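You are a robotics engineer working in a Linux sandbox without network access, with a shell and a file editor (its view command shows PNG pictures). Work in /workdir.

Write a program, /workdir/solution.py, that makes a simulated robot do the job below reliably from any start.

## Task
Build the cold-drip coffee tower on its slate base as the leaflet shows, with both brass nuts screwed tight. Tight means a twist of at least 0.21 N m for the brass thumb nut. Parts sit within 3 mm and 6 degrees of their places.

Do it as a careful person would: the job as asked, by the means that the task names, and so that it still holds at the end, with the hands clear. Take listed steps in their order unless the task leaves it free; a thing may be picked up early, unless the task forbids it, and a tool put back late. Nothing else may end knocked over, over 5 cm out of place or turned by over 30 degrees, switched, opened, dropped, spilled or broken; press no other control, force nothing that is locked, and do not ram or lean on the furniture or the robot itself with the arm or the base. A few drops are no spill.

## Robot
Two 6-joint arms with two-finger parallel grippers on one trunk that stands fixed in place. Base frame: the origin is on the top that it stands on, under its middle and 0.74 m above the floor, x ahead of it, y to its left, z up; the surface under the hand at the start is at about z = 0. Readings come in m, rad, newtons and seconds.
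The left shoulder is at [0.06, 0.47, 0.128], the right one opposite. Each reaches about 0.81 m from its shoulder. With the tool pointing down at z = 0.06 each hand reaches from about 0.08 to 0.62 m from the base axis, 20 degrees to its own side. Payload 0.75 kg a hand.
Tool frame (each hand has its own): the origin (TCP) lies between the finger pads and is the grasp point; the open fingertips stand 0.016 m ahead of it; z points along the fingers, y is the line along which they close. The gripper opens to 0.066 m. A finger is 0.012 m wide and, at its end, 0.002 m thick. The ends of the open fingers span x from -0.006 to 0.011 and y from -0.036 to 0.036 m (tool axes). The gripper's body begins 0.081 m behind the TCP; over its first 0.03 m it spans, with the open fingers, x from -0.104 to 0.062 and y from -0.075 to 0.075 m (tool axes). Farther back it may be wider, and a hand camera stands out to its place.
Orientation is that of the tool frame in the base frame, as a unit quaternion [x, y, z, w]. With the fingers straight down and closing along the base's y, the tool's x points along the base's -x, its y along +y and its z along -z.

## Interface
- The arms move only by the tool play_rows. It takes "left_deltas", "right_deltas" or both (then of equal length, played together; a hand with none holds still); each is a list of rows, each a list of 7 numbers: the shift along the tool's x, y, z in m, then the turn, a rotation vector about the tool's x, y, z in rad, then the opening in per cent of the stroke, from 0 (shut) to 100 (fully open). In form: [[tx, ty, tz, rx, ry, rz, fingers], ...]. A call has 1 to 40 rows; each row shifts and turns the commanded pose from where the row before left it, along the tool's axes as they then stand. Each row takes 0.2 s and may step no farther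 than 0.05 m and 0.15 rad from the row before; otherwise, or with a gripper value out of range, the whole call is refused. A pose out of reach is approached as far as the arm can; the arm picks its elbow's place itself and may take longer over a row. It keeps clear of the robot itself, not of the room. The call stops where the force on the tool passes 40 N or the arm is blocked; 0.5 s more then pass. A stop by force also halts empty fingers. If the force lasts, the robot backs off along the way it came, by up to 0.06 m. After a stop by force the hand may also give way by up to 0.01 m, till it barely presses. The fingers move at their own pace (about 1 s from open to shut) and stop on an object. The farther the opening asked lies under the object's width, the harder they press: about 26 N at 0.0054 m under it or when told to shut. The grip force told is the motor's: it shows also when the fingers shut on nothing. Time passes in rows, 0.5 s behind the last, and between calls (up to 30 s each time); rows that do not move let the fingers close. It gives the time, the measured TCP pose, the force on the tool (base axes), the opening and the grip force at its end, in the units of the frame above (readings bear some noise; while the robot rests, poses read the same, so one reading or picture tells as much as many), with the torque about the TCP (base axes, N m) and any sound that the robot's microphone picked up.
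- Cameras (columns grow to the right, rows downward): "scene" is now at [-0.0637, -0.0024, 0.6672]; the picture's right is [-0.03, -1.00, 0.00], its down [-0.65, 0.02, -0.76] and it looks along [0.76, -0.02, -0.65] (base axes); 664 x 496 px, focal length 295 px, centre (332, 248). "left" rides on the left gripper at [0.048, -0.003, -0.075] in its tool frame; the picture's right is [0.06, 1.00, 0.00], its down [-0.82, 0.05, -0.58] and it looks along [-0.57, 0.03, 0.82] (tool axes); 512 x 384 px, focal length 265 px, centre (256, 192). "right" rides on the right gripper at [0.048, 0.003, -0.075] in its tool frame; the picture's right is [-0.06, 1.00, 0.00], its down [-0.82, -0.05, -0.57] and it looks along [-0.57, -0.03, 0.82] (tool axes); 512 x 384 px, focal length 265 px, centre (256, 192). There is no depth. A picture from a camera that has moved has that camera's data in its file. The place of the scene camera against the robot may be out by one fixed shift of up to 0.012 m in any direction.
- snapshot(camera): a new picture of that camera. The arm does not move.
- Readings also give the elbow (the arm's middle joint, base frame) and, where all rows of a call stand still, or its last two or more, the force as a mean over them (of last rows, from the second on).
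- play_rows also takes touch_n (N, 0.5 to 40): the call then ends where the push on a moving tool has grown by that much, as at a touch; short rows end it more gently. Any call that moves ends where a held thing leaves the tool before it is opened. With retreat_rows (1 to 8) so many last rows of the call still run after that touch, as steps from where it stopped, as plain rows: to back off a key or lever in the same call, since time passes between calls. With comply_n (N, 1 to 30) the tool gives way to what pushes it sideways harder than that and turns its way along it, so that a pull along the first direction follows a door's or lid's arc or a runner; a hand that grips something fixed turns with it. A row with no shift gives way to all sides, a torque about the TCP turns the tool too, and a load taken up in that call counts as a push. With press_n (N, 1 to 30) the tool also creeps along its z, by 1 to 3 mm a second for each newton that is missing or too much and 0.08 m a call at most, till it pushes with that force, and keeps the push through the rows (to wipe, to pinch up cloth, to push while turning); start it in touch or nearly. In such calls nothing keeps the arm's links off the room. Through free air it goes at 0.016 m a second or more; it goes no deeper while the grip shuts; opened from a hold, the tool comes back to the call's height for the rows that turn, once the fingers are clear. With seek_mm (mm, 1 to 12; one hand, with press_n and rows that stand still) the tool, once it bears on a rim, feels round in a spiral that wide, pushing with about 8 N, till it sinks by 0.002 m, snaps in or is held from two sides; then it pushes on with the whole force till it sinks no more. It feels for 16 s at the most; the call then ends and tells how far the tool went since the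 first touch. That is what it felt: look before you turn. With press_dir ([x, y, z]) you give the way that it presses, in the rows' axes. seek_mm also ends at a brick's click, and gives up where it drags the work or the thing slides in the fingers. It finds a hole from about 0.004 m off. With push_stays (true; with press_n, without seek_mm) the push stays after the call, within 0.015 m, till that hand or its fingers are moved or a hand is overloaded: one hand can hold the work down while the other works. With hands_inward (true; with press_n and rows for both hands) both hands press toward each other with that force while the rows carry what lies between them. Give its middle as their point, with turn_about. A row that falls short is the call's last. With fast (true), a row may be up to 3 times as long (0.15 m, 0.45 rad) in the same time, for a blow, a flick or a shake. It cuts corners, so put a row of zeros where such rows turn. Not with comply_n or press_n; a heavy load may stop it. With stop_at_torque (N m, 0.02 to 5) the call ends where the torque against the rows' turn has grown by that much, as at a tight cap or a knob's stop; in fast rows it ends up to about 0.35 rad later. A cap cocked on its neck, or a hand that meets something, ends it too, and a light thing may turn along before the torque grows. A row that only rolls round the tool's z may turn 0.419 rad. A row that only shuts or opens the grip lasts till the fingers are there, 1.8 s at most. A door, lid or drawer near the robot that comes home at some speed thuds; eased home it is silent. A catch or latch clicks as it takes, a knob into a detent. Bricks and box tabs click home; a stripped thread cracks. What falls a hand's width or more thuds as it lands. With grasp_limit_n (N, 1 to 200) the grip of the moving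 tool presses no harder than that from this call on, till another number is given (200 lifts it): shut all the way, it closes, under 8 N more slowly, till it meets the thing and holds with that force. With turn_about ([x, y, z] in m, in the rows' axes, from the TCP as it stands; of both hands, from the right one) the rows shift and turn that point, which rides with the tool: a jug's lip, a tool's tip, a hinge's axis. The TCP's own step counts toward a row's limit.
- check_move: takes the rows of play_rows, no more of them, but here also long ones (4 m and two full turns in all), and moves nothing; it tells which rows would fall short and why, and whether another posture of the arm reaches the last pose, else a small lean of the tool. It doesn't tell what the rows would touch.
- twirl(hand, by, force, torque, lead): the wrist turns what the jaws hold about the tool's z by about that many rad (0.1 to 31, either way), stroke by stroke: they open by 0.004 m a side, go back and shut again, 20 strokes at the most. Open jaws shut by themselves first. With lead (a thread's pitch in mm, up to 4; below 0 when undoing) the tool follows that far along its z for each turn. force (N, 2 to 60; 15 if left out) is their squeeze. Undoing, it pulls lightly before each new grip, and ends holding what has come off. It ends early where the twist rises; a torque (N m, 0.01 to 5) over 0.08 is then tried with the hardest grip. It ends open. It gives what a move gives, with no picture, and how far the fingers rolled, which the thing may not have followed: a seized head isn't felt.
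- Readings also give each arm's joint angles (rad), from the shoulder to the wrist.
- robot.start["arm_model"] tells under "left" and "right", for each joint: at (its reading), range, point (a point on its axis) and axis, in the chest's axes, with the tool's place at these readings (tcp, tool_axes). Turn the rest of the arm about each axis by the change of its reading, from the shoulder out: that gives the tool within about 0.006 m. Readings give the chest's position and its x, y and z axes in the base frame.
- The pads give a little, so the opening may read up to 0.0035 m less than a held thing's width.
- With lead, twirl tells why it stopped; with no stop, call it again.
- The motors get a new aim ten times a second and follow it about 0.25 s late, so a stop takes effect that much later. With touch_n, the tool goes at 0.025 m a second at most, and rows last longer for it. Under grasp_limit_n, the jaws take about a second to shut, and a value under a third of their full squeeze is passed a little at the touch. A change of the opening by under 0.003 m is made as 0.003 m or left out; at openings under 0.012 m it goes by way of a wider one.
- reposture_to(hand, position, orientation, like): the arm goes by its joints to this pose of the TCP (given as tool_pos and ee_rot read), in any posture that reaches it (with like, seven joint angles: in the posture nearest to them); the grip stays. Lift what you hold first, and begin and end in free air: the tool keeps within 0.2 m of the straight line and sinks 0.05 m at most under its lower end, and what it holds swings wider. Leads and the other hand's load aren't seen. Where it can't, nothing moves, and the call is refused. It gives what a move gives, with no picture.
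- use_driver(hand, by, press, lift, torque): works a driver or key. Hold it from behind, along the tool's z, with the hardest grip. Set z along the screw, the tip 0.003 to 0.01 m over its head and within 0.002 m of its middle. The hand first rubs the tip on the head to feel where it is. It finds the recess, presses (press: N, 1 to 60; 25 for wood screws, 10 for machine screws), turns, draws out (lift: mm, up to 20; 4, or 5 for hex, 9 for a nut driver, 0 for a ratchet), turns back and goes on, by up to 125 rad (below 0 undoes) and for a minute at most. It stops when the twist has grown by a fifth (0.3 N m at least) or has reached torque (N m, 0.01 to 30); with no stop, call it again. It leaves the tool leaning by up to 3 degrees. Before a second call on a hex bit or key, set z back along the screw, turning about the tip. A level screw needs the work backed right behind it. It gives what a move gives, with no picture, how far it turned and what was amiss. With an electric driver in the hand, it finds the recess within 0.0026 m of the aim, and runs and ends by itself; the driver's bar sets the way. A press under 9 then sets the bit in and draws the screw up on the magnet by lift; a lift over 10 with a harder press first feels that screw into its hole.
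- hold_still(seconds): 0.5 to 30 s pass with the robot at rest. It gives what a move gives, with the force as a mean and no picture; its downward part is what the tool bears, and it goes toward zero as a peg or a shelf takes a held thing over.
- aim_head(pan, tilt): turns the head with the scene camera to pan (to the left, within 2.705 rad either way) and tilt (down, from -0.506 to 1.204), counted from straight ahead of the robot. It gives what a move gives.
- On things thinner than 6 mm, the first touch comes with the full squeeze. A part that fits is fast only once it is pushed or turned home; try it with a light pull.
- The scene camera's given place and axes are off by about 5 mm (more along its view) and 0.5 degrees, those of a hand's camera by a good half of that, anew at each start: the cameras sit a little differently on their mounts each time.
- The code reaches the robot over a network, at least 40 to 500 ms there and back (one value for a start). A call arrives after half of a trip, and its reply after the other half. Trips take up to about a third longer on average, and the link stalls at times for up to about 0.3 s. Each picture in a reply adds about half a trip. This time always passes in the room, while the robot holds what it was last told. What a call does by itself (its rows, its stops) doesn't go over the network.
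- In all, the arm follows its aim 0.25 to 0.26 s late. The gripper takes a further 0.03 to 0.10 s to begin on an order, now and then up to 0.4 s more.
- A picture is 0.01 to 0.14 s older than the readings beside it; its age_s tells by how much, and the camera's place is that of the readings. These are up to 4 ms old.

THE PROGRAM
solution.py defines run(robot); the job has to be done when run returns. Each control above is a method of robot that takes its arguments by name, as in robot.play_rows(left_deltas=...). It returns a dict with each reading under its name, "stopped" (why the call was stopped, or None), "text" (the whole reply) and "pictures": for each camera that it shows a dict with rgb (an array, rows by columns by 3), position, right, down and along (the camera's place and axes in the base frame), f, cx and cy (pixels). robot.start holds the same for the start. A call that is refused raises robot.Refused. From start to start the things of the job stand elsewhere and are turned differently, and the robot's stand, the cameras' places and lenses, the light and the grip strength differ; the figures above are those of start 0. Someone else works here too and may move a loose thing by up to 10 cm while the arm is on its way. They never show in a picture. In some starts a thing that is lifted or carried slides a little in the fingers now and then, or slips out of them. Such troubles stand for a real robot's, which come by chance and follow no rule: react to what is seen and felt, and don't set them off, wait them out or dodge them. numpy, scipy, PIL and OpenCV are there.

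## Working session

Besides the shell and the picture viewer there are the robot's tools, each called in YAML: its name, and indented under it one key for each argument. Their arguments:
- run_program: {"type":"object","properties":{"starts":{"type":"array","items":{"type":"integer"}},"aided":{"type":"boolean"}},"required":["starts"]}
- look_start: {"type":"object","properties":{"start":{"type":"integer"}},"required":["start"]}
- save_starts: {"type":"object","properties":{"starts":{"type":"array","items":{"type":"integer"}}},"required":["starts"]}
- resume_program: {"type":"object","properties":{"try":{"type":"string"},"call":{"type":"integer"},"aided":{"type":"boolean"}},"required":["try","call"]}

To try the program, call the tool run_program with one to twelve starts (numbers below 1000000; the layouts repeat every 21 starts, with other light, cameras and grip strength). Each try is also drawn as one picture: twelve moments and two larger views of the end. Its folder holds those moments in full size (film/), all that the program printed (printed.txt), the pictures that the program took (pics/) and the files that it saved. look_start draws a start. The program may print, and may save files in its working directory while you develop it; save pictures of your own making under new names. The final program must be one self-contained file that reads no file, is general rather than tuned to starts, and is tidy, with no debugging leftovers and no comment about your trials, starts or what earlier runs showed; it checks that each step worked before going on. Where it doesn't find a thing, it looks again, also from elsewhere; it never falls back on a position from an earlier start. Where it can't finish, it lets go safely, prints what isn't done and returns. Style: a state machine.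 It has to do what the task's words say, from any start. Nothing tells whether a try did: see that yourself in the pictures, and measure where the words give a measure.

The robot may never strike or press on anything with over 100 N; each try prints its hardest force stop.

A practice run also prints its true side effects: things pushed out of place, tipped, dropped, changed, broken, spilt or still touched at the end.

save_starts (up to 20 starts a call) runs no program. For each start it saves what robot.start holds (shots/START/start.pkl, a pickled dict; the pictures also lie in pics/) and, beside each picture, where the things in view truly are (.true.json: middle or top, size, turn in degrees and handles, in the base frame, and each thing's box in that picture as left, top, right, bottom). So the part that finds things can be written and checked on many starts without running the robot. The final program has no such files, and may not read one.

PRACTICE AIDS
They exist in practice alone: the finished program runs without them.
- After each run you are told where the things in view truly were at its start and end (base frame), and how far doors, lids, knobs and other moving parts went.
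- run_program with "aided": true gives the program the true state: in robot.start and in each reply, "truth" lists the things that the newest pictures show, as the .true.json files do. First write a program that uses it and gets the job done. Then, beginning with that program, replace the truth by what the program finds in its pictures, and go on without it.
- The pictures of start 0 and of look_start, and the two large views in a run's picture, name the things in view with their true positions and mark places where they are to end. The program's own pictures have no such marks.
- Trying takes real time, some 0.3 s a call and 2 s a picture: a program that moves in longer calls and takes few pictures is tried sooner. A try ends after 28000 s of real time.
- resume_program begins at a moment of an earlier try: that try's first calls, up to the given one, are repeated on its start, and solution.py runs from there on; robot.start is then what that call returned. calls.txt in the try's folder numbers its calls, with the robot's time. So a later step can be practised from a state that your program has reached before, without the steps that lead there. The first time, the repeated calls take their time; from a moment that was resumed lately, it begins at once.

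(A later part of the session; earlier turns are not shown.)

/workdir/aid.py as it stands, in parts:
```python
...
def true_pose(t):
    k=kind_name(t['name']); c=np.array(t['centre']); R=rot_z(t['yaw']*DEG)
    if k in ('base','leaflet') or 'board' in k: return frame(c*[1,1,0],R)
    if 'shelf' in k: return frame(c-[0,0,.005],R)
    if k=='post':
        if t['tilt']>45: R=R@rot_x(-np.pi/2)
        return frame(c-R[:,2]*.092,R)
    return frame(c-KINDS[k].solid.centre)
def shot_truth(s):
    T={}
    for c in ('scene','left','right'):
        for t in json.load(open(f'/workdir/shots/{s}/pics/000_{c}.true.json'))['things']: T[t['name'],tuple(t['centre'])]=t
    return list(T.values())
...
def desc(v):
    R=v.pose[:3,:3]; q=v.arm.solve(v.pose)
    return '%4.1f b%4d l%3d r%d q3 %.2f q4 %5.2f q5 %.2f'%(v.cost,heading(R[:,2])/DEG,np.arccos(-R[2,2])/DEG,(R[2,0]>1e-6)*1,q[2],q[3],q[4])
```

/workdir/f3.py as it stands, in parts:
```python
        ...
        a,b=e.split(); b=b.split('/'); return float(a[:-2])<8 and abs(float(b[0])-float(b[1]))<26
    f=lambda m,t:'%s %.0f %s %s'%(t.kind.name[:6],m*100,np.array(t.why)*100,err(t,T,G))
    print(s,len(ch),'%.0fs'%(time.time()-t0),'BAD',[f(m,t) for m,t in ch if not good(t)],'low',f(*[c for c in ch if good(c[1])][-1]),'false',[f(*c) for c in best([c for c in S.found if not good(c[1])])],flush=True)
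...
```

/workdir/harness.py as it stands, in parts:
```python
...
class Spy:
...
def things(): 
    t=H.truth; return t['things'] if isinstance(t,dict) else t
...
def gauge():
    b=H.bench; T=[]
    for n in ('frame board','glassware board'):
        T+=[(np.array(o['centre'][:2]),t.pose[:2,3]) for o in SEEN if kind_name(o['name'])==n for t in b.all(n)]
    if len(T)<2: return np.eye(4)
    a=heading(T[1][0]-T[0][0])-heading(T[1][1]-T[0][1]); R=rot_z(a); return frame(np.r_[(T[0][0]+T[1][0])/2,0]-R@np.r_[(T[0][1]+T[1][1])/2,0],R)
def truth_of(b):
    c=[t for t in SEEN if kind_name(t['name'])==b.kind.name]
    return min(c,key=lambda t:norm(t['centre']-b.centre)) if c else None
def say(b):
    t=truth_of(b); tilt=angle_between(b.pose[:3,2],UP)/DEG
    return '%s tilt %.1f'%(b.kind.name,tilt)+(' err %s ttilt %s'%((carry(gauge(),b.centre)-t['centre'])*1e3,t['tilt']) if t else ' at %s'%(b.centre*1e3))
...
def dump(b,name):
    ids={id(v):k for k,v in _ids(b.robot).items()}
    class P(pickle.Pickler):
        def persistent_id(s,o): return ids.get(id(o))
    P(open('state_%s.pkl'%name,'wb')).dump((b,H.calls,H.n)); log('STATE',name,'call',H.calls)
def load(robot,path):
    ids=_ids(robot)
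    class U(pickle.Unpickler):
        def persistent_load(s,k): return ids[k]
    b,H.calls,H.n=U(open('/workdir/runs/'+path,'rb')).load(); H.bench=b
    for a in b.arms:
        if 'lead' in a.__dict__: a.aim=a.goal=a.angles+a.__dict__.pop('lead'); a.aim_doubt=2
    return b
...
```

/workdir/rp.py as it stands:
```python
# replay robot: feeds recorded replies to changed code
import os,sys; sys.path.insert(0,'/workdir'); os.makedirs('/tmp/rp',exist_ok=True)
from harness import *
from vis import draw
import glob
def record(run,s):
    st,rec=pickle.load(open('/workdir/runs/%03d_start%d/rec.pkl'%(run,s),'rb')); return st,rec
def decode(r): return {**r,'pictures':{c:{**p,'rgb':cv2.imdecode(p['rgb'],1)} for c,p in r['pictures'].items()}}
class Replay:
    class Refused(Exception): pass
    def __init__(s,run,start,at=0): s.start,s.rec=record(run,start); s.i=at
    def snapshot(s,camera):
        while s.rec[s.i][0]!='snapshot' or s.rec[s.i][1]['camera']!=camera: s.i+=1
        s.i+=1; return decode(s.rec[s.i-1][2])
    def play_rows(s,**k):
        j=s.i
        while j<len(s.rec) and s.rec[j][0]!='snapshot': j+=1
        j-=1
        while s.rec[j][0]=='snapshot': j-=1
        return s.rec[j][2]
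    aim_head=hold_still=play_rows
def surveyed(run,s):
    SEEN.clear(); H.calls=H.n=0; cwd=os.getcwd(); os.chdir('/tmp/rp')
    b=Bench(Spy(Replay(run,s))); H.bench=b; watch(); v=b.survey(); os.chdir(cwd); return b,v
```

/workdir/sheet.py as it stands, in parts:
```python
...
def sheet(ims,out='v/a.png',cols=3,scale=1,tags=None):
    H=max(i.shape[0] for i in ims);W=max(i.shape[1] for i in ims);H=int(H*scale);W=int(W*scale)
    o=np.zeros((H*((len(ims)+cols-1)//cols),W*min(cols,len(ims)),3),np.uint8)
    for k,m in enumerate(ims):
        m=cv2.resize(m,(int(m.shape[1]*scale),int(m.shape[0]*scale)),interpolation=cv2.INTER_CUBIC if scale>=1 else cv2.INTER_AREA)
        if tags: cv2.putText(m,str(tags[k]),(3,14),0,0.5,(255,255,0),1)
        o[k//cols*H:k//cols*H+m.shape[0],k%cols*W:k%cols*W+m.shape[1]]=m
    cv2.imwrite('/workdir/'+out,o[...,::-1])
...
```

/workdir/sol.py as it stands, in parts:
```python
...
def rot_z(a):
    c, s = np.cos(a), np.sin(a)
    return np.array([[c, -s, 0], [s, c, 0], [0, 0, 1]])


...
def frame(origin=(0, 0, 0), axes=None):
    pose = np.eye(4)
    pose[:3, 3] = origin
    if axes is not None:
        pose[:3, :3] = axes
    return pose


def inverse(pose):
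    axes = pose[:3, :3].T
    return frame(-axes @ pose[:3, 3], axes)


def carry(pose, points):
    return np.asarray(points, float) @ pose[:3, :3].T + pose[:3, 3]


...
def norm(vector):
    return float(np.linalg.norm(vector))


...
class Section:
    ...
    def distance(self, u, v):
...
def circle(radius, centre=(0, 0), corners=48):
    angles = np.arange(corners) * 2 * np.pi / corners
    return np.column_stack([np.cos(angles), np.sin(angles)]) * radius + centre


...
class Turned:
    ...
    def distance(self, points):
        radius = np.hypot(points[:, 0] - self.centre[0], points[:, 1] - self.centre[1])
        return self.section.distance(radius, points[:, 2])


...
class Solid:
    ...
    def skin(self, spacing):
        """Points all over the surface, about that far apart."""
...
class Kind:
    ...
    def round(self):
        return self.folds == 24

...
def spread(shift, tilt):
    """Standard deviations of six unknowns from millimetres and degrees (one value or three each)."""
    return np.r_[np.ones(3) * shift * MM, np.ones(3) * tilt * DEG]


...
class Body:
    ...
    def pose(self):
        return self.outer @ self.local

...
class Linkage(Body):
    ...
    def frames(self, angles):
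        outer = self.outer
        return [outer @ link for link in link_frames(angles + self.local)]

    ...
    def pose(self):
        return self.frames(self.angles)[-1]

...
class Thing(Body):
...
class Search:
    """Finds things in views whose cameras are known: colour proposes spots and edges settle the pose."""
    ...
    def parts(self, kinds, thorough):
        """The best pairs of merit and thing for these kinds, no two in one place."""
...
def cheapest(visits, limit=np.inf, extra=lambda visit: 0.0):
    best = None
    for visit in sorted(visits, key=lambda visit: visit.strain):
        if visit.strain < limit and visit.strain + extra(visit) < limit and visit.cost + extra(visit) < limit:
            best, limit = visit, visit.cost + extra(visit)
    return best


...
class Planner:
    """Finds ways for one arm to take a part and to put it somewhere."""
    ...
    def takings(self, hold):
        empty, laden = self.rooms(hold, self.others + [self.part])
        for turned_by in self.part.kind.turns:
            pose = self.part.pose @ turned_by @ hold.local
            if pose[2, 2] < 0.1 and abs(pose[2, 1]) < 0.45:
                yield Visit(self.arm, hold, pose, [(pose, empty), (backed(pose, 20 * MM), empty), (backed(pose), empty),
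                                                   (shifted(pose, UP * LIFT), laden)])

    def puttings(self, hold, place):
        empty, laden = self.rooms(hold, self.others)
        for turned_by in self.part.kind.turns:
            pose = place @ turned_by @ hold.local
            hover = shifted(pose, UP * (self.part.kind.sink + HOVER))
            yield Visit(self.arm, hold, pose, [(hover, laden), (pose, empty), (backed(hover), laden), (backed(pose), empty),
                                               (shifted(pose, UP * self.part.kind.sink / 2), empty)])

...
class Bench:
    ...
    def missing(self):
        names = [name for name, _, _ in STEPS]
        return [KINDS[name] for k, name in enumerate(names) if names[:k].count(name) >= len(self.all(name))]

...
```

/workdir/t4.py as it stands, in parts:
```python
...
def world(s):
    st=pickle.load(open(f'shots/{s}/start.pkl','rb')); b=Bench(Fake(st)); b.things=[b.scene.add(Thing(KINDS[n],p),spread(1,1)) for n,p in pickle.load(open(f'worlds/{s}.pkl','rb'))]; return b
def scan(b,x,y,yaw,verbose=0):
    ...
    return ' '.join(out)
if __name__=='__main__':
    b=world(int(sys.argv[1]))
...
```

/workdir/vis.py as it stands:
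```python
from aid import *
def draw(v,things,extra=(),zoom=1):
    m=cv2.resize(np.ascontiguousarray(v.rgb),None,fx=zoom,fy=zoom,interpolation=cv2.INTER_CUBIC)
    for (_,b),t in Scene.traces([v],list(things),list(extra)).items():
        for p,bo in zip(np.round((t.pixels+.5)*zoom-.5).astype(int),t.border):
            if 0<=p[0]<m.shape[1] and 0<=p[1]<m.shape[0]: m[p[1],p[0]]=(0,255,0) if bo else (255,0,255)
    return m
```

run_program:
  starts: [12,13,14,15,16,19]
  aided: true

```text
start 12: the program ran to its end; ended at 93 s after 27 calls; force stops 0; side effects: none; picture: runs/026_start12/film.png
truly, at the start (base frame, m): slate tower base middle [0.501, 0.051, 0.013], turned -66.0 degrees; cherry post middle [0.45, -0.327, 0.026], turned 89.0 degrees; cherry post middle [0.452, -0.277, 0.026], turned 89.0 degrees; wide tower shelf middle [0.46, -0.207, 0.021], turned 179.0 degrees; narrow tower shelf middle [0.462, -0.127, 0.021], turned 179.0 degrees; amber glass carafe middle [0.4, 0.281, 0.04], turned -166.0 degrees; china funnel middle [0.516, 0.232, 0.024], turned 90.0 degrees; glass brewing beaker middle [0.242, 0.466, 0.023], turned -176.0 degrees; steel coffee sieve middle [0.656, 0.467, 0.024], turned -56.0 degrees; drip spreader middle [0.641, 0.037, 0.013], turned -179.0 degrees; brass dripper middle [0.504, 0.524, 0.022], turned 22.0 degrees; blue water globe middle [0.426, 0.428, 0.043], turned 90.0 degrees; cherry globe stopper middle [0.575, 0.462, 0.021], turned 170.0 degrees; brass thumb nut middle [0.58, 0.313, 0.017], turned 4.0 degrees; brass thumb nut middle [0.558, 0.358, 0.017], turned 93.0 degrees; coffee tower leaflet middle [0.196, 0.07, 0.133], turned 88.0 degrees
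truly, at the end (base frame, m): slate tower base middle [0.501, 0.051, 0.013], turned -66.0 degrees; cherry post middle [0.45, -0.327, 0.026], turned 89.0 degrees; cherry post middle [0.452, -0.277, 0.026], turned 89.0 degrees; wide tower shelf middle [0.46, -0.207, 0.021], turned 179.0 degrees; narrow tower shelf middle [0.462, -0.127, 0.021], turned 179.0 degrees; amber glass carafe middle [0.4, 0.281, 0.04], turned -166.0 degrees; china funnel middle [0.516, 0.232, 0.024], turned 90.0 degrees; glass brewing beaker middle [0.242, 0.466, 0.023], turned -176.0 degrees; steel coffee sieve middle [0.656, 0.467, 0.024], turned -56.0 degrees; drip spreader middle [0.641, 0.037, 0.013], turned -179.0 degrees; brass dripper middle [0.504, 0.524, 0.022], turned 22.0 degrees; blue water globe middle [0.426, 0.428, 0.043], turned 90.0 degrees; cherry globe stopper middle [0.575, 0.462, 0.021], turned 170.0 degrees; brass thumb nut middle [0.58, 0.313, 0.017], turned 4.0 degrees; brass thumb nut middle [0.558, 0.358, 0.017], turned 93.0 degrees; tower frame board middle [0.46, -0.222, 0.008], turned 89.0 degrees
s(self.missing(), thorough), len(STEPS)):
                             ~~~~~~~~~~~~~~~~~~~~~~~~~~~~~~~~^^^^^^^^^^^^^^^^^^^^^^^^^^
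  File "/workdir/harness.py", line 61, in g
    if after: after(s,r,*a,**k)
              ~~~~~^^^^^^^^^^^^
TypeError: ap() takes 3 positional arguments but 4 were given

start 13: the program ran to its end; ended at 88 s after 27 calls; force stops 0; side effects: none; picture: runs/026_start13/film.png
truly, at the start (base frame, m): slate tower base middle [0.575, 0.001, 0.013], turned 173.0 degrees; cherry post middle [0.551, -0.359, 0.026], turned 98.0 degrees; cherry post middle [0.543, -0.31, 0.026], turned 98.0 degrees; wide tower shelf middle [0.54, -0.24, 0.021], turned -172.0 degrees; narrow tower shelf middle [0.529, -0.16, 0.021], turned -172.0 degrees; amber glass carafe middle [0.426, 0.216, 0.04], turned -162.0 degrees; china funnel middle [0.527, 0.208, 0.024], turned 97.0 degrees; glass brewing beaker middle [0.426, 0.294, 0.032], turned 97.0 degrees; steel coffee sieve middle [0.515, 0.305, 0.029], turned 97.0 degrees; drip spreader middle [0.646, 0.234, 0.021], turned 89.0 degrees; brass dripper middle [0.502, 0.402, 0.031], turned 97.0 degrees; blue water globe middle [0.413, 0.391, 0.043], turned 97.0 degrees; cherry globe stopper middle [0.587, 0.413, 0.022], turned 97.0 degrees; brass thumb nut middle [0.649, 0.39, 0.009], turned 37.0 degrees; brass thumb nut middle [0.576, 0.326, 0.017], turned -43.0 degrees; coffee tower leaflet middle [0.239, -0.002, 0.133], turned 97.0 degrees
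truly, at the end (base frame, m): slate tower base middle [0.575, 0.001, 0.013], turned 173.0 degrees; cherry post middle [0.551, -0.359, 0.026], turned 98.0 degrees; cherry post middle [0.543, -0.31, 0.026], turned 98.0 degrees; wide tower shelf middle [0.54, -0.24, 0.021], turned -172.0 degrees; narrow tower shelf middle [0.529, -0.16, 0.021], turned -172.0 degrees; amber glass carafe middle [0.426, 0.216, 0.04], turned -162.0 degrees; china funnel middle [0.527, 0.208, 0.024], turned 97.0 degrees; glass brewing beaker middle [0.426, 0.294, 0.032], turned 97.0 degrees; steel coffee sieve middle [0.515, 0.305, 0.029], turned 97.0 degrees; drip spreader middle [0.646, 0.234, 0.021], turned 89.0 degrees; brass dripper middle [0.502, 0.402, 0.031], turned 97.0 degrees; blue water globe middle [0.413, 0.391, 0.043], turned 97.0 degrees; cherry globe stopper middle [0.587, 0.413, 0.022], turned 97.0 degrees; brass thumb nut middle [0.649, 0.39, 0.009], turned 37.0 degrees; brass thumb nut middle [0.576, 0.326, 0.017], turned -43.0 degrees; tower frame board middle [0.543, -0.254, 0.008], turned 98.0 degrees
s(self.missing(), thorough), len(STEPS)):
                             ~~~~~~~~~~~~~~~~~~~~~~~~~~~~~~~~^^^^^^^^^^^^^^^^^^^^^^^^^^
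  File "/workdir/harness.py", line 61, in g
    if after: after(s,r,*a,**k)
              ~~~~~^^^^^^^^^^^^
TypeError: ap() takes 3 positional arguments but 4 were given

start 14: the program ran to its end; ended at 91 s after 27 calls; force stops 0; side effects: none; picture: runs/026_start14/film.png
truly, at the start (base frame, m): slate tower base middle [0.5, 0.067, 0.013], turned 99.0 degrees; cherry post middle [0.5, -0.378, 0.026], turned 98.0 degrees; cherry post middle [0.493, -0.328, 0.026], turned 98.0 degrees; wide tower shelf middle [0.49, -0.258, 0.021], turned -172.0 degrees; narrow tower shelf middle [0.479, -0.179, 0.021], turned -172.0 degrees; amber glass carafe middle [0.348, 0.226, 0.037], turned 81.0 degrees; china funnel middle [0.624, 0.073, 0.015], turned -152.0 degrees; glass brewing beaker middle [0.397, 0.322, 0.032], turned 95.0 degrees; steel coffee sieve middle [0.574, 0.316, 0.028], turned 96.0 degrees; drip spreader middle [0.58, 0.24, 0.022], turned 95.0 degrees; brass dripper middle [0.527, 0.465, 0.025], turned -58.0 degrees; blue water globe middle [0.388, 0.42, 0.043], turned 95.0 degrees; cherry globe stopper middle [0.563, 0.435, 0.022], turned 95.0 degrees; brass thumb nut middle [0.414, 0.49, 0.009], turned -91.0 degrees; brass thumb nut middle [0.502, 0.373, 0.017], turned 45.0 degrees; coffee tower leaflet middle [0.193, 0.029, 0.133], turned 90.0 degrees
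truly, at the end (base frame, m): slate tower base middle [0.5, 0.067, 0.013], turned 99.0 degrees; cherry post middle [0.5, -0.378, 0.026], turned 98.0 degrees; cherry post middle [0.493, -0.328, 0.026], turned 98.0 degrees; wide tower shelf middle [0.49, -0.258, 0.021], turned -172.0 degrees; narrow tower shelf middle [0.479, -0.179, 0.021], turned -172.0 degrees; amber glass carafe middle [0.348, 0.226, 0.037], turned 81.0 degrees; china funnel middle [0.624, 0.073, 0.015], turned -152.0 degrees; glass brewing beaker middle [0.397, 0.322, 0.032], turned 95.0 degrees; steel coffee sieve middle [0.574, 0.316, 0.028], turned 96.0 degrees; drip spreader middle [0.58, 0.24, 0.022], turned 95.0 degrees; brass dripper middle [0.527, 0.465, 0.025], turned -58.0 degrees; blue water globe middle [0.388, 0.42, 0.043], turned 95.0 degrees; cherry globe stopper middle [0.563, 0.435, 0.022], turned 95.0 degrees; brass thumb nut middle [0.414, 0.49, 0.009], turned -91.0 degrees; brass thumb nut middle [0.502, 0.373, 0.017], turned 45.0 degrees; tower frame board middle [0.492, -0.273, 0.008], turned 98.0 degrees
s(self.missing(), thorough), len(STEPS)):
                             ~~~~~~~~~~~~~~~~~~~~~~~~~~~~~~~~^^^^^^^^^^^^^^^^^^^^^^^^^^
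  File "/workdir/harness.py", line 61, in g
    if after: after(s,r,*a,**k)
              ~~~~~^^^^^^^^^^^^
TypeError: ap() takes 3 positional arguments but 4 were given

start 15: the program ran to its end; ended at 84 s after 26 calls; force stops 0; side effects: none; picture: runs/026_start15/film.png
truly, at the start (base frame, m): slate tower base middle [0.456, 0.063, 0.013], turned -175.0 degrees; cherry post middle [0.604, -0.335, 0.026], turned 105.0 degrees; cherry post middle [0.591, -0.287, 0.026], turned 105.0 degrees; wide tower shelf middle [0.58, -0.217, 0.021], turned -165.0 degrees; narrow tower shelf middle [0.56, -0.14, 0.021], turned -165.0 degrees; amber glass carafe middle [0.303, 0.155, 0.034], turned 73.0 degrees; china funnel middle [0.4, 0.207, 0.023], turned -88.0 degrees; glass brewing beaker middle [0.257, 0.275, 0.023], turned 13.0 degrees; steel coffee sieve middle [0.436, 0.318, 0.029], turned 103.0 degrees; drip spreader middle [0.54, 0.241, 0.022], turned 103.0 degrees; brass dripper middle [0.413, 0.413, 0.031], turned 103.0 degrees; blue water globe middle [0.305, 0.449, 0.028], turned -167.0 degrees; cherry globe stopper middle [0.496, 0.432, 0.022], turned 103.0 degrees; brass thumb nut middle [0.516, 0.507, 0.009], turned 152.0 degrees; brass thumb nut middle [0.512, 0.366, 0.017], turned 103.0 degrees; tower glassware board middle [0.431, 0.316, 0.021], turned 103.0 degrees
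truly, at the end (base frame, m): slate tower base middle [0.456, 0.063, 0.013], turned -175.0 degrees; cherry post middle [0.604, -0.335, 0.026], turned 105.0 degrees; cherry post middle [0.591, -0.287, 0.026], turned 105.0 degrees; wide tower shelf middle [0.58, -0.217, 0.021], turned -165.0 degrees; narrow tower shelf middle [0.56, -0.14, 0.021], turned -165.0 degrees; amber glass carafe middle [0.303, 0.155, 0.034], turned 73.0 degrees; china funnel middle [0.4, 0.207, 0.023], turned -88.0 degrees; glass brewing beaker middle [0.257, 0.275, 0.023], turned 13.0 degrees; steel coffee sieve middle [0.436, 0.318, 0.029], turned 103.0 degrees; drip spreader middle [0.54, 0.241, 0.022], turned 103.0 degrees; brass dripper middle [0.413, 0.413, 0.031], turned 103.0 degrees; blue water globe middle [0.305, 0.449, 0.028], turned -167.0 degrees; cherry globe stopper middle [0.496, 0.432, 0.022], turned 103.0 degrees; brass thumb nut middle [0.516, 0.507, 0.009], turned 152.0 degrees; brass thumb nut middle [0.512, 0.366, 0.017], turned 103.0 degrees; tower frame board middle [0.584, -0.232, 0.008], turned 105.0 degrees
 try: f(spy)
         ~^^^^^
  File "solution.py", line 13, in run
    for t in b.things: log(say(t),'yaw %.1f'%(heading(t.pose[:,0])/DEG),truth_of(t)['yaw'])
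                                                                        ~~~~~~~~~~~^^^^^^^
TypeError: 'NoneType' object is not subscriptable

start 16: the program ran to its end; ended at 91 s after 27 calls; force stops 0; side effects: none; picture: runs/026_start16/film.png
truly, at the start (base frame, m): slate tower base middle [0.534, -0.029, 0.013], turned -150.0 degrees; cherry post middle [0.543, -0.393, 0.026], turned 90.0 degrees; cherry post middle [0.543, -0.343, 0.026], turned 90.0 degrees; wide tower shelf middle [0.55, -0.273, 0.021], turned 180.0 degrees; narrow tower shelf middle [0.551, -0.193, 0.021], turned 180.0 degrees; amber glass carafe middle [0.455, 0.117, 0.04], turned 30.0 degrees; china funnel middle [0.55, 0.157, 0.024], turned 93.0 degrees; glass brewing beaker middle [0.386, 0.244, 0.023], turned -95.0 degrees; steel coffee sieve middle [0.467, 0.426, 0.02], turned 148.0 degrees; drip spreader middle [0.686, 0.153, 0.017], turned -131.0 degrees; brass dripper middle [0.579, 0.308, 0.025], turned -30.0 degrees; blue water globe middle [0.481, 0.329, 0.042], turned 179.0 degrees; cherry globe stopper middle [0.625, 0.357, 0.022], turned 93.0 degrees; brass thumb nut middle [0.681, 0.3, 0.01], turned 63.0 degrees; brass thumb nut middle [0.628, 0.289, 0.017], turned 93.0 degrees; coffee tower leaflet middle [0.238, -0.051, 0.133], turned 87.0 degrees
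truly, at the end (base frame, m): slate tower base middle [0.534, -0.029, 0.013], turned -150.0 degrees; cherry post middle [0.543, -0.393, 0.026], turned 90.0 degrees; cherry post middle [0.543, -0.343, 0.026], turned 90.0 degrees; wide tower shelf middle [0.55, -0.273, 0.021], turned 180.0 degrees; narrow tower shelf middle [0.551, -0.193, 0.021], turned 180.0 degrees; amber glass carafe middle [0.455, 0.117, 0.04], turned 30.0 degrees; china funnel middle [0.55, 0.157, 0.024], turned 93.0 degrees; glass brewing beaker middle [0.386, 0.244, 0.023], turned -95.0 degrees; steel coffee sieve middle [0.467, 0.426, 0.02], turned 148.0 degrees; drip spreader middle [0.686, 0.153, 0.017], turned -131.0 degrees; brass dripper middle [0.579, 0.308, 0.025], turned -30.0 degrees; blue water globe middle [0.481, 0.329, 0.042], turned 179.0 degrees; cherry globe stopper middle [0.625, 0.357, 0.022], turned 93.0 degrees; brass thumb nut middle [0.681, 0.3, 0.01], turned 63.0 degrees; brass thumb nut middle [0.628, 0.289, 0.017], turned 93.0 degrees; coffee tower leaflet middle [0.238, -0.051, 0.133], turned 87.0 degrees
s(self.missing(), thorough), len(STEPS)):
                             ~~~~~~~~~~~~~~~~~~~~~~~~~~~~~~~~^^^^^^^^^^^^^^^^^^^^^^^^^^
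  File "/workdir/harness.py", line 61, in g
    if after: after(s,r,*a,**k)
              ~~~~~^^^^^^^^^^^^
TypeError: ap() takes 3 positional arguments but 4 were given

start 19: the program ran to its end; ended at 90 s after 27 calls; force stops 0; side effects: none; picture: runs/026_start19/film.png
truly, at the start (base frame, m): slate tower base middle [0.485, -0.042, 0.013], turned 161.0 degrees; cherry post middle [0.504, -0.423, 0.026], turned 108.0 degrees; cherry post middle [0.488, -0.375, 0.026], turned 108.0 degrees; wide tower shelf middle [0.473, -0.306, 0.021], turned -162.0 degrees; narrow tower shelf middle [0.448, -0.23, 0.021], turned -162.0 degrees; amber glass carafe middle [0.397, 0.122, 0.04], turned -77.0 degrees; china funnel middle [0.492, 0.149, 0.024], turned 92.0 degrees; glass brewing beaker middle [0.399, 0.244, 0.032], turned 92.0 degrees; steel coffee sieve middle [0.489, 0.247, 0.029], turned 92.0 degrees; drip spreader middle [0.609, 0.102, 0.018], turned -123.0 degrees; brass dripper middle [0.505, 0.313, 0.03], turned -80.0 degrees; blue water globe middle [0.396, 0.342, 0.043], turned 92.0 degrees; cherry globe stopper middle [0.571, 0.347, 0.022], turned 92.0 degrees; brass thumb nut middle [0.509, 0.418, 0.009], turned 34.0 degrees; brass thumb nut middle [0.573, 0.28, 0.017], turned 92.0 degrees; coffee tower leaflet middle [0.184, -0.022, 0.133], turned 92.0 degrees
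truly, at the end (base frame, m): slate tower base middle [0.485, -0.042, 0.013], turned 161.0 degrees; cherry post middle [0.504, -0.423, 0.026], turned 108.0 degrees; cherry post middle [0.488, -0.375, 0.026], turned 108.0 degrees; wide tower shelf middle [0.473, -0.306, 0.021], turned -162.0 degrees; narrow tower shelf middle [0.448, -0.23, 0.021], turned -162.0 degrees; amber glass carafe middle [0.397, 0.122, 0.04], turned -77.0 degrees; china funnel middle [0.492, 0.149, 0.024], turned 92.0 degrees; glass brewing beaker middle [0.399, 0.244, 0.032], turned 92.0 degrees; steel coffee sieve middle [0.489, 0.247, 0.029], turned 92.0 degrees; drip spreader middle [0.609, 0.102, 0.018], turned -123.0 degrees; brass dripper middle [0.505, 0.313, 0.03], turned -80.0 degrees; blue water globe middle [0.396, 0.342, 0.043], turned 92.0 degrees; cherry globe stopper middle [0.571, 0.347, 0.022], turned 92.0 degrees; brass thumb nut middle [0.509, 0.418, 0.009], turned 34.0 degrees; brass thumb nut middle [0.573, 0.28, 0.017], turned 92.0 degrees; tower frame board middle [0.478, -0.321, 0.008], turned 108.0 degrees
s(self.missing(), thorough), len(STEPS)):
                             ~~~~~~~~~~~~~~~~~~~~~~~~~~~~~~~~^^^^^^^^^^^^^^^^^^^^^^^^^^
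  File "/workdir/harness.py", line 61, in g
    if after: after(s,r,*a,**k)
              ~~~~~^^^^^^^^^^^^
TypeError: ap() takes 3 positional arguments but 4 were given
```

```bash
cd /workdir && sed -n 30,50p /tmp/mon.txt; cat > w1.py <<'E'
from rp import *
for run,s in eval(sys.argv[1]):
    b,V=surveyed(run,s); out=[]
    for th in (False,True):
        for m,t in Search(V,b.things).parts(b.missing(),th):
            e=norm(carry(gauge(),t.centre)-truth_of(t)['centre'])
            if m<.52 or e>.004: out.append('%s %.2f/%.0f'%(t.kind.name,m,e*1e3))
            if e<.01: b.add(t,spread(1,1))
    print(s,say(b.things[0]),out,[k.name for k in b.missing()],flush=True)
    pickle.dump([(t.kind.name,gauge()@t.pose) for t in b.things],open('worlds/%d.pkl'%s,'wb'))
E
export OMP_NUM_THREADS=1; python3 w1.py "[(26,12),(26,13),(26,14),(25,0)]" > /tmp/w1.txt 2>&1 & python3 w1.py "[(26,15),(26,16),(26,19),(25,6),(25,10)]" > /tmp/w2.txt 2>&1; wait; cat /tmp/w1.txt /tmp/w2.txt
```

```text
 3332  0.0 timeout 28000 python3 -u -m robot_link
 3284  0.0 timeout 28000 python3 -u -m robot_link
 3268  0.0 timeout 28000 python3 -u -m robot_link
 3220  0.0 timeout 28000 python3 -u -m robot_link
 3276  0.0 timeout 28000 python3 -u -m robot_link
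01:09:35
12 leaflet tilt 0.0 err [-1.  -0.2 -0.5] ttilt 0 ['post 0.51/3', 'dripper 0.49/1', 'spreader 0.49/1', 'nut 0.45/2', 'nut 0.42/1', 'sieve 0.30/1076', 'sieve 0.37/2'] []
13 leaflet tilt 0.0 err [-7.5 -1.6 -0.5] ttilt 0 ['post 0.46/16', 'nut 0.52/0'] []
14 leaflet tilt 0.0 err [-1.2 -0.3 -0.5] ttilt 0 [] []
0 leaflet tilt 0.0 err [-1.2  1.5 -0.5] ttilt 0 ['spreader 0.49/2', 'nut 0.51/3', 'nut 0.50/3'] []
15 leaflet tilt 0.0 at [201.  -18.4 132.5] [] []
16 leaflet tilt 0.0 err [-1.   5.2 -0.5] ttilt 0 ['sieve 0.51/2', 'stopper 0.47/3', 'dripper 0.42/1', 'spreader 0.41/1', 'nut 0.45/1', 'nut 0.44/2'] []
19 leaflet tilt 0.0 err [-0.8 -0.2 -0.5] ttilt 0 [] []
6 leaflet tilt 0.0 err [-1.1 -1.3 -0.5] ttilt 0 [] []
10 leaflet tilt 0.0 err [-2.2  3.  -0.5] ttilt 0 ['beaker 0.66/4'] []
```

```bash
cd /workdir
cat > top.py <<'E'
from t4 import *
def top(things,tag='',k=.42):
    m=np.full((int(700*k),int(1300*k),3),255,np.uint8); P=lambda p:np.column_stack([(.65-p[:,1])*1e3*k,(.75-p[:,0])*1e3*k]).astype(np.int32)
    col={'slate':(90,90,90),'birch':(220,210,160),'china':(200,200,200),'cherry':(170,80,60),'amber':(220,130,0),'glass':(120,200,190),'steel':(130,130,160),'black':(0,0,0),'brass':(190,170,0),'blue':(0,90,255)}
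    for sh in SHOULDERS.values():
        for r in (.6,.75): cv2.circle(m,tuple(P(sh[None])[0].tolist()),int(r*1e3*k),(255,190,190))
    for t in things:
        for i,pc in enumerate(t.solid.pieces):
            h=cv2.convexHull(P(carry(t.pose,pc.rings.reshape(-1,3)))); c=col[t.kind.colours.split()[0]]
            if not t.kind.holds and i: cv2.polylines(m,[h],True,(120,110,60))
            else: cv2.fillPoly(m,[h],(255,0,255) if t.kind.name=='funnel' else c)
        if t.kind.round and t.pose[2,2]<.9: q=P(np.array([t.centre,t.centre+t.pose[:3,2]*.05])); cv2.arrowedLine(m,tuple(q[0].tolist()),tuple(q[1].tolist()),(255,0,0),2)
    cv2.putText(m,str(tag),(3,18),0,.6,(0,0,0),2); return m
if __name__=='__main__':
    from sheet import sheet
    sheet([top(world(s).things,s,.3) for s in range(20)],cols=4)
E
python3 top.py
```

```text
(no output)
```

View /workdir/v/a.png

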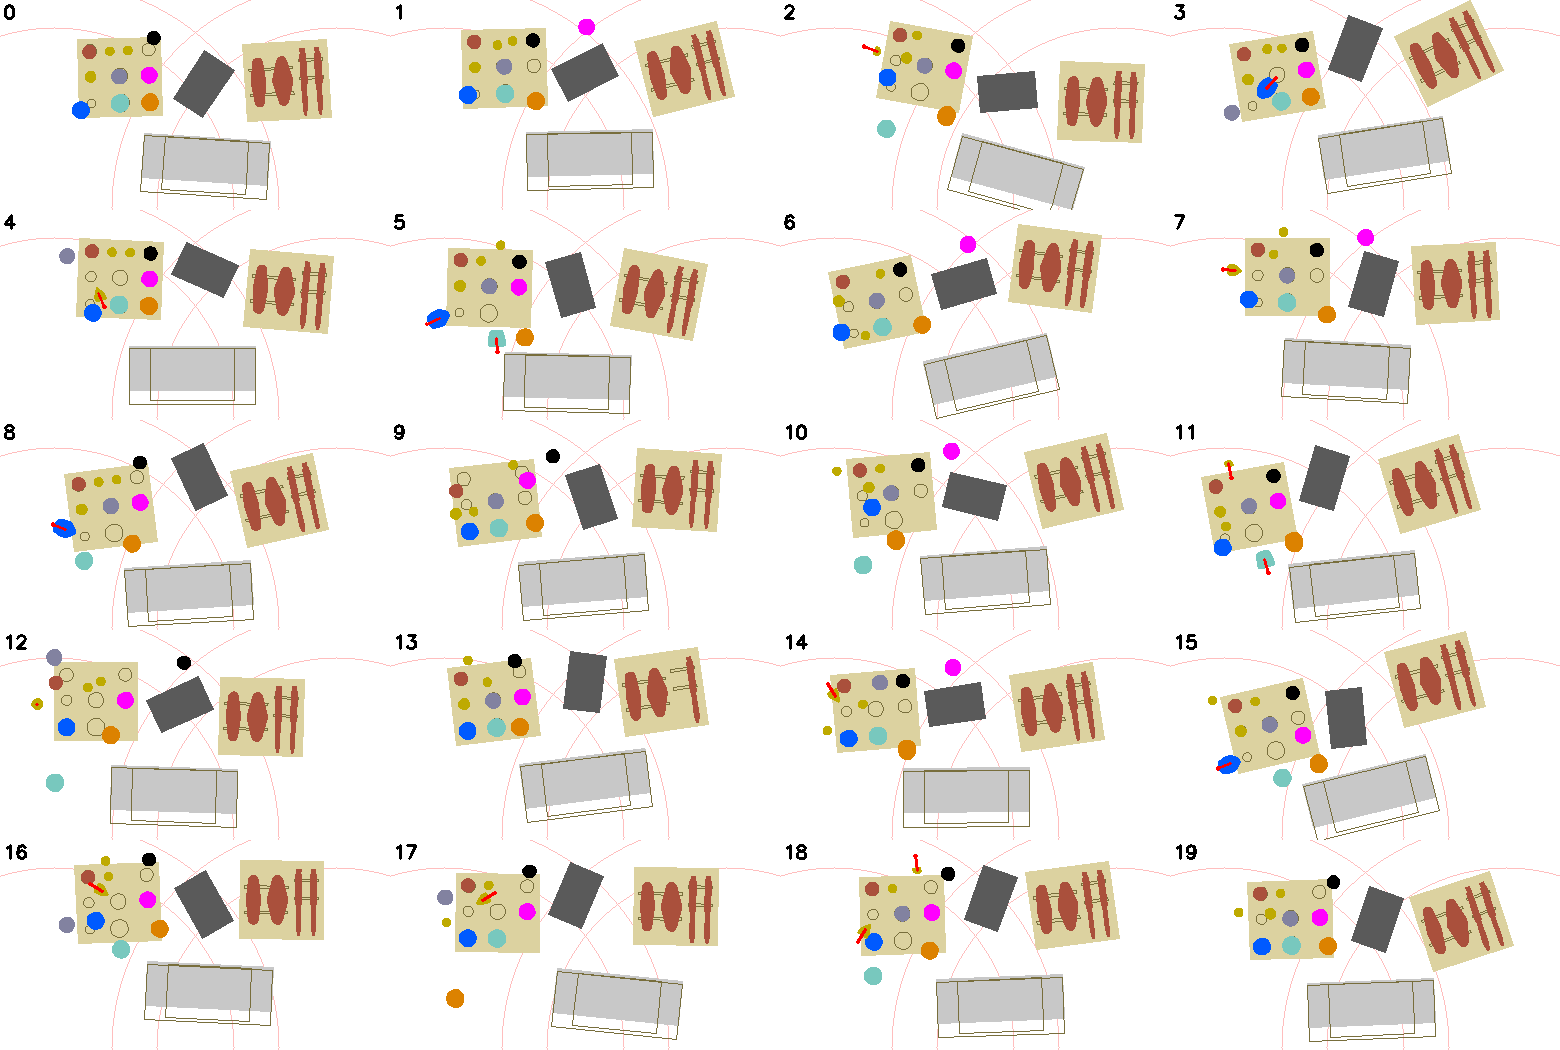

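```bash
cd /workdir && export OMP_NUM_THREADS=1 && python3 - <<'E'
from t4 import *
W=pickle.load(open('worlds/13.pkl','rb')); P=[p for n,p in W if n=='post'][0]
for t in shot_truth(13):
    if 'post' in t['name'] and norm(true_pose(t)[:3,3]-P[:3,3])>.03: W.append(('post',true_pose(t))); print(true_pose(t),P)
pickle.dump(W,open('worlds/13.pkl','wb'))
E
cat > t6.py <<'E'
from t4 import *
def nominal(b,yaw):
    L=b.all('leaflet')[0]; best_=None
    for y in np.arange(-.15,.15,.01):
        x=max(.43,L.pose[0,3]+(.22-(y-L.pose[1,3])*-L.pose[1,1])/-L.pose[0,1])
        p=frame((x,y,0),rot_z(yaw*DEG)); pts=carry(p,BASE.skin(8*MM)); g=min(t.solid.distance(carry(inverse(t.pose),pts)).min() for t in b.things if t is not b.base)
        sc=min(g,.03)-.1*abs(y)
        if not best_ or sc>best_[0]: best_=sc,x,y,g
    return best_[1:]
if __name__=='__main__':
  for s in eval(sys.argv[1]):
    b=world(s)
    for yaw in eval(sys.argv[2]):
        x,y,g=nominal(b,yaw); t=time.time(); print('%2d %.2f %5.2f %3d g%2d'%(s,x,y,yaw,g*1e3),scan(b,x,y,yaw),'%.0fs'%(time.time()-t),flush=True)
E
python3 t6.py "range(0,10)" "[75]" > /tmp/a.txt & python3 t6.py "range(10,20)" "[75]" > /tmp/b.txt; wait; echo "                      post post cara funn wide beak siev spre narr  nut            nut           drip glob stop"; cat /tmp/a.txt /tmp/b.txt
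```

```text
[[-1.39173101e-01 -6.06364310e-17 -9.90268069e-01  6.34104662e-01]
 [ 9.90268069e-01 -8.52189463e-18 -1.39173101e-01 -2.97196075e-01]
 [ 0.00000000e+00 -1.00000000e+00  6.12323400e-17  2.60000000e-02]
 [ 0.00000000e+00  0.00000000e+00  0.00000000e+00  1.00000000e+00]] [[-0.00520075  0.14489695 -0.98943308  0.64240592]
 [-0.00503781 -0.9894377  -0.14487115 -0.346983  ]
 [-0.99997379  0.00423114  0.00587578  0.02538797]
 [ 0.          0.          0.          1.        ]]
                      post post cara funn wide beak siev spre narr  nut            nut           drip glob stop
 0 0.43 -0.03  75 g28  5.9  5.6  6.1  7.7  3.2  3.9  3.1  2.7  3.3  2.6 (108/ 66)  3.1 ( 54/150)  3.0  1.9  2.8 15s
 1 0.44 -0.02  75 g33  5.9  5.9  6.3   -   6.2  4.7  3.0  2.5  3.3  3.1 (108/ 72)  4.3 ( 54/150)  3.0  1.8  2.8 13s
 2 0.43 -0.09  75 g29  6.1  5.9  5.9  6.8  5.0  5.1  5.6  3.9  3.8  5.4 ( 66/108)  5.2 (  0/150)  6.2  3.1  5.2 13s
 3 0.45  0.00  75 g25   -    -   5.1  5.3   -   4.0  2.7  2.4  3.9  2.5 (114/ 36)   -  ( 72/132)  2.8  5.5  2.9 14s
 4 0.43 -0.03  75 g31  5.2  4.9  8.5  7.9  2.8  4.9  3.6  2.5  3.2  2.7 (108/ 66)  5.0 ( 54/150)   -   1.8  3.1 14s
 5 0.43  0.04  75 g31  5.4  5.2  5.1  5.2  2.7  5.6  2.6  2.5  3.1  2.1 (144/ 18)  4.3 ( 96/120)  2.3  1.6  2.6 15s
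 6 0.43  0.02  75 g24   -   6.0  4.6  5.8  2.6  3.8  2.6  2.4  3.6  2.5 (138/ 42)  5.1 ( 78/120)  2.5  1.7  2.9 15s
 7 0.43 -0.03  75 g19  5.1  5.0  7.0 11.5  2.8  7.6  4.7  2.6  3.2  3.0 (108/ 66)   -  ( 48/150)  2.6  1.7  3.1 14s
 8 0.43 -0.01  75 g23  5.1  5.4  4.7  4.4  3.1  3.5  2.6  2.3  3.2  2.5 (120/ 72)  3.4 ( 66/144)  3.0  1.5  2.8 15s
 9 0.43  0.00  75 g29  5.3  4.3  4.6  5.0  2.6  3.9  2.6  3.1  3.0   -  (126/ 60)  4.7 ( 60/144)  2.6  1.7  2.8 16s
10 0.43 -0.01  75 g29  6.8  5.2  5.9  6.2  5.7  4.0  2.8  2.5  3.4  3.2 (120/ 66)  3.6 ( 66/144)  3.6  1.9  2.8 13s
11 0.43  0.05  75 g30  6.2  5.3  5.1  5.0  3.2  6.7  2.6  2.4  3.5  3.7 (150/  6)  3.3 ( 96/114)  2.3  1.7  2.3 16s
12 0.43  0.05  75 g23 11.0   -   4.7  5.3  3.1  3.4  2.2  4.7  3.2  3.2 (150/ 12)  3.4 ( 96/114)   -   1.5  2.3 13s
13 0.45  0.01  75 g22  6.3  5.5  5.2  6.1  3.0  4.2  2.7  2.4  3.6  5.6 (120/ 36)  4.4 ( 72/120)  2.7  1.7  2.7 15s
14 0.43  0.01  75 g36  5.4  5.3  5.1  6.2  3.1  3.8  2.5  2.5  3.5  2.5 (126/ 48)  2.4 ( 66/138)  6.1  1.7  2.6 14s
15 0.43  0.02  75 g29  5.6  9.1  5.6  5.0  2.8  4.2  2.7  2.5  3.3  2.2 (138/ 42)  3.1 ( 78/126)  2.7  2.0  2.9 17s
16 0.46 -0.03  75 g11  5.8  5.0  9.3  8.4  2.8  5.4  4.1  6.5  4.0  4.2 ( 96/ 66)  9.9 ( 36/144)   -   2.0  3.6 13s
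17 0.43  0.00  75 g41  5.0  4.4  6.2  6.1  2.6  4.6  4.0  2.5  2.9  1.9 (126/ 60)   -  ( 54/144)   -   1.7  2.8 12s
18 0.43 -0.04  75 g29  5.4   -   4.7  5.2  3.2  3.3  2.7  4.0  3.0  2.2 (102/ 72)   -  ( 42/150)   -   1.8  3.6 13s
19 0.43 -0.04  75 g25  6.5  5.4  5.0  5.3   -   3.8  3.0  3.6  3.3  2.1 (102/ 72)  3.5 ( 42/150)  3.1  1.8  3.3 16s
```

```bash
cd /workdir && export OMP_NUM_THREADS=1 && cat > t7.py <<'E'
# why is a step hard: python3 t7.py "[(layout,step,yaw)]"
from t6 import *
def why(v,things):
    w=(9,'')
    for i,(q,(_,room)) in enumerate(zip(v.path,v.stages)):
        R=room(); fr=v.arm.joints.frames(q); pts=np.vstack([carry(fr[5],R.points),np.linspace(fr[2][:3,3],fr[3][:3,3],12)])
        for n,d in [('table',pts[:,2])]+[([t.kind.name[:5] for t in things if t.solid is so][0],so.distance(carry(bk,pts))) for so,bk in R.things]:
            d=d-R.margins; k=d.argmin(); w=min(w,(d[k],'%s@%d%s'%(n,i,str((R.points[k]*1e3).astype(int).tolist()).replace(' ','') if k<len(R.points) else 'fore%d'%(k-len(R.points)))))
    return '%s %.0f %s'%(desc(v)[:23],w[0]*1e3,w[1]),w[0]
def pick(V,things):
    V=[v for v in V if v.strain<50]; v=cheapest(V)
    return why(v,things)[0] if v else max([why(v,things) for v in V],key=lambda w:w[1])[0] if V else 'unreachable'
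def stage(b,n,x,y,yaw):
    base=Thing(KINDS['base'],frame((x,y,0),rot_z(yaw*DEG))); loose=[t for t in b.things if t is not b.base]; tower=[base]
    for i,(name,px,pz) in enumerate(STEPS):
        place=base.pose@frame((px*MM,0,pz*MM)); part=[t for t in loose if t.kind.name==name][0]
        if i==n: return part,place,loose+tower
        loose.remove(part); tower.append(Thing(part.kind,place))
if __name__=='__main__':
  for s,n,yaw in eval(sys.argv[1]):
    b=world(s); x,y,g=nominal(b,yaw); part,place,T=stage(b,n,x,y,yaw); print('==',s,part.kind.name,(part.centre*1e3).round(),part.pose[:3,2].round(2))
    for arm in b.arms:
        P=Planner(arm,part,T)
        for h in part.kind.holds:
            a=pick(P.takings(h),T)
            if a!='unreachable' and (len(sys.argv)>2 or not part.kind.round or ' -' not in a[22:27] or ' -0' in a[22:27] or ' -1 ' in a[22:27] or ' -2 ' in a[22:27]): print(arm.side[0],'%3d%s'%(np.arccos(-h.local[2,2])/DEG+.5,'rR'[int(h.local[1,1]<0)]),a,'|',pick(P.puttings(h,place),T))
E
python3 t7.py "[(3,0,75),(6,0,75),(19,4,75),(1,3,75)]" | grep -v "^. ...r.* | .*XX"
```

```text
== 3 post [ 589. -335.   25.] [-0.9  -0.43  0.  ]
r  58r  4.3 b  22 l 31 r1 q3 1 1 frame@0[-1,-16,15] |  inf b  75 l 58 r0 q3 1 -3 leafl@1fore1
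r  58R  4.4 b  22 l 31 r0 q3 1 0 frame@0[8,-16,15] |  inf b  75 l 58 r1 q3 1 -3 leafl@1fore1
r  66r  4.1 b  21 l 23 r1 q3 1 1 frame@0[-1,-16,15] |  inf b  75 l 66 r0 q3 1 -3 leafl@0fore1
r  66R  3.9 b  21 l 23 r0 q3 1 1 frame@0[8,16,15] |  inf b  75 l 66 r1 q3 1 -3 leafl@0fore1
r  75r  4.2 b  19 l 15 r1 q3 1 1 frame@0[-1,-16,15] |  inf b  75 l 75 r0 q3 1 -6 leafl@1fore0
r  75R  3.8 b  19 l 15 r0 q3 1 1 frame@0[8,16,15] |  inf b  75 l 75 r1 q3 1 -8 leafl@1fore0
r  85r  4.4 b   7 l  5 r1 q3 1 1 frame@0[-1,-16,15] |  inf b  75 l 85 r0 q3 1 -10 leafl@4fore0
r  85R  3.8 b   7 l  5 r0 q3 1 1 frame@0[8,16,15] |  inf b  75 l 85 r1 q3 1 -19 base@1[-97,-22,-89]
== 6 post [ 541. -321.   25.] [-0.99  0.13 -0.  ]
r  58r  4.2 b  -6 l 32 r1 q3 1 1 frame@0[-1,18,15] |  inf b  75 l 58 r0 q3 1 -7 leafl@1fore0
r  58R  4.5 b  -6 l 32 r0 q3 1 0 frame@0[8,-16,15] |  inf b  75 l 58 r1 q3 1 -7 leafl@1fore0
r  66r  3.9 b  -5 l 24 r1 q3 1 1 frame@0[-1,16,15] |  inf b  75 l 66 r0 q3 1 -6 leafl@1fore0
r  66R  4.1 b  -5 l 24 r0 q3 1 0 frame@0[8,-16,15] |  inf b  75 l 66 r1 q3 1 -5 leafl@1fore0
r  75r  3.5 b  -4 l 15 r1 q3 1 1 frame@0[-1,16,15] |  inf b  75 l 75 r0 q3 1 -4 leafl@4fore0
r  75R  3.6 b  -4 l 15 r0 q3 1 1 frame@0[8,-16,15] |  inf b  75 l 75 r1 q3 1 -5 base@1[-104,-23,-90]
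r  85r  3.1 b   0 l  5 r1 q3 1 1 frame@0[-1,16,15] |  inf b  75 l 85 r0 q3 1 -3 leafl@0fore0
r  85R  3.0 b   0 l  5 r0 q3 1 1 frame@0[8,-18,15] |  inf b  75 l 85 r1 q3 1 -19 base@1[-97,-22,-89]
r  95r  3.3 b 163 l  4 r0 q3 1 2 frame@0[8,18,15] |  inf b  75 l 95 r0 q3 1 -2 leafl@0fore0
r  95R  3.3 b 163 l  4 r1 q3 1 1 frame@0[-1,-16,15] |  inf b  75 l 95 r1 q3 1 -26 table@3[-104,-22,-133]
== 19 wide shelf [ 473. -307.   20.] [-0.    0.01  1.  ]
r  25r  1.9 b  16 l 25 r0 q3 2 5 frame@0[8,22,15] |  inf b  75 l 25 r0 q3 1 -4 post@1[-25,-6,-71]
r  25R  2.4 b  16 l 25 r1 q3 2 6 frame@0[-1,-23,15] |  inf b  75 l 25 r1 q3 1 -1 post@1[42,-6,-72]
r  10r  2.8 b  15 l 10 r0 q3 1 1 frame@0[8,24,15] | unreachable
r  10R  2.9 b-158 l  9 r1 q3 1 1 frame@0[-1,23,15] | unreachable
r  20r  2.9 b  16 l 20 r0 q3 1 1 frame@0[8,22,15] | unreachable
r  20R  2.9 b-160 l 19 r1 q3 1 1 frame@0[-1,23,15] | unreachable
r  30r  3.3 b  17 l 30 r0 q3 1 1 frame@0[8,22,15] | unreachable
r  30R  3.3 b-160 l 29 r1 q3 1 1 frame@0[-1,23,15] |  inf b  75 l 29 r1 q3 1 -6 post@1[-59,-6,-90]
== 1 funnel [660.  -6.  15.] [-0.03  0.    1.  ]
r  57r  2.5 b  47 l 58 r0 q3 0 7 funne@0[8,-32,15] |  inf b  75 l 57 r0 q3 1 -8 post@0[4,-6,-71]
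```

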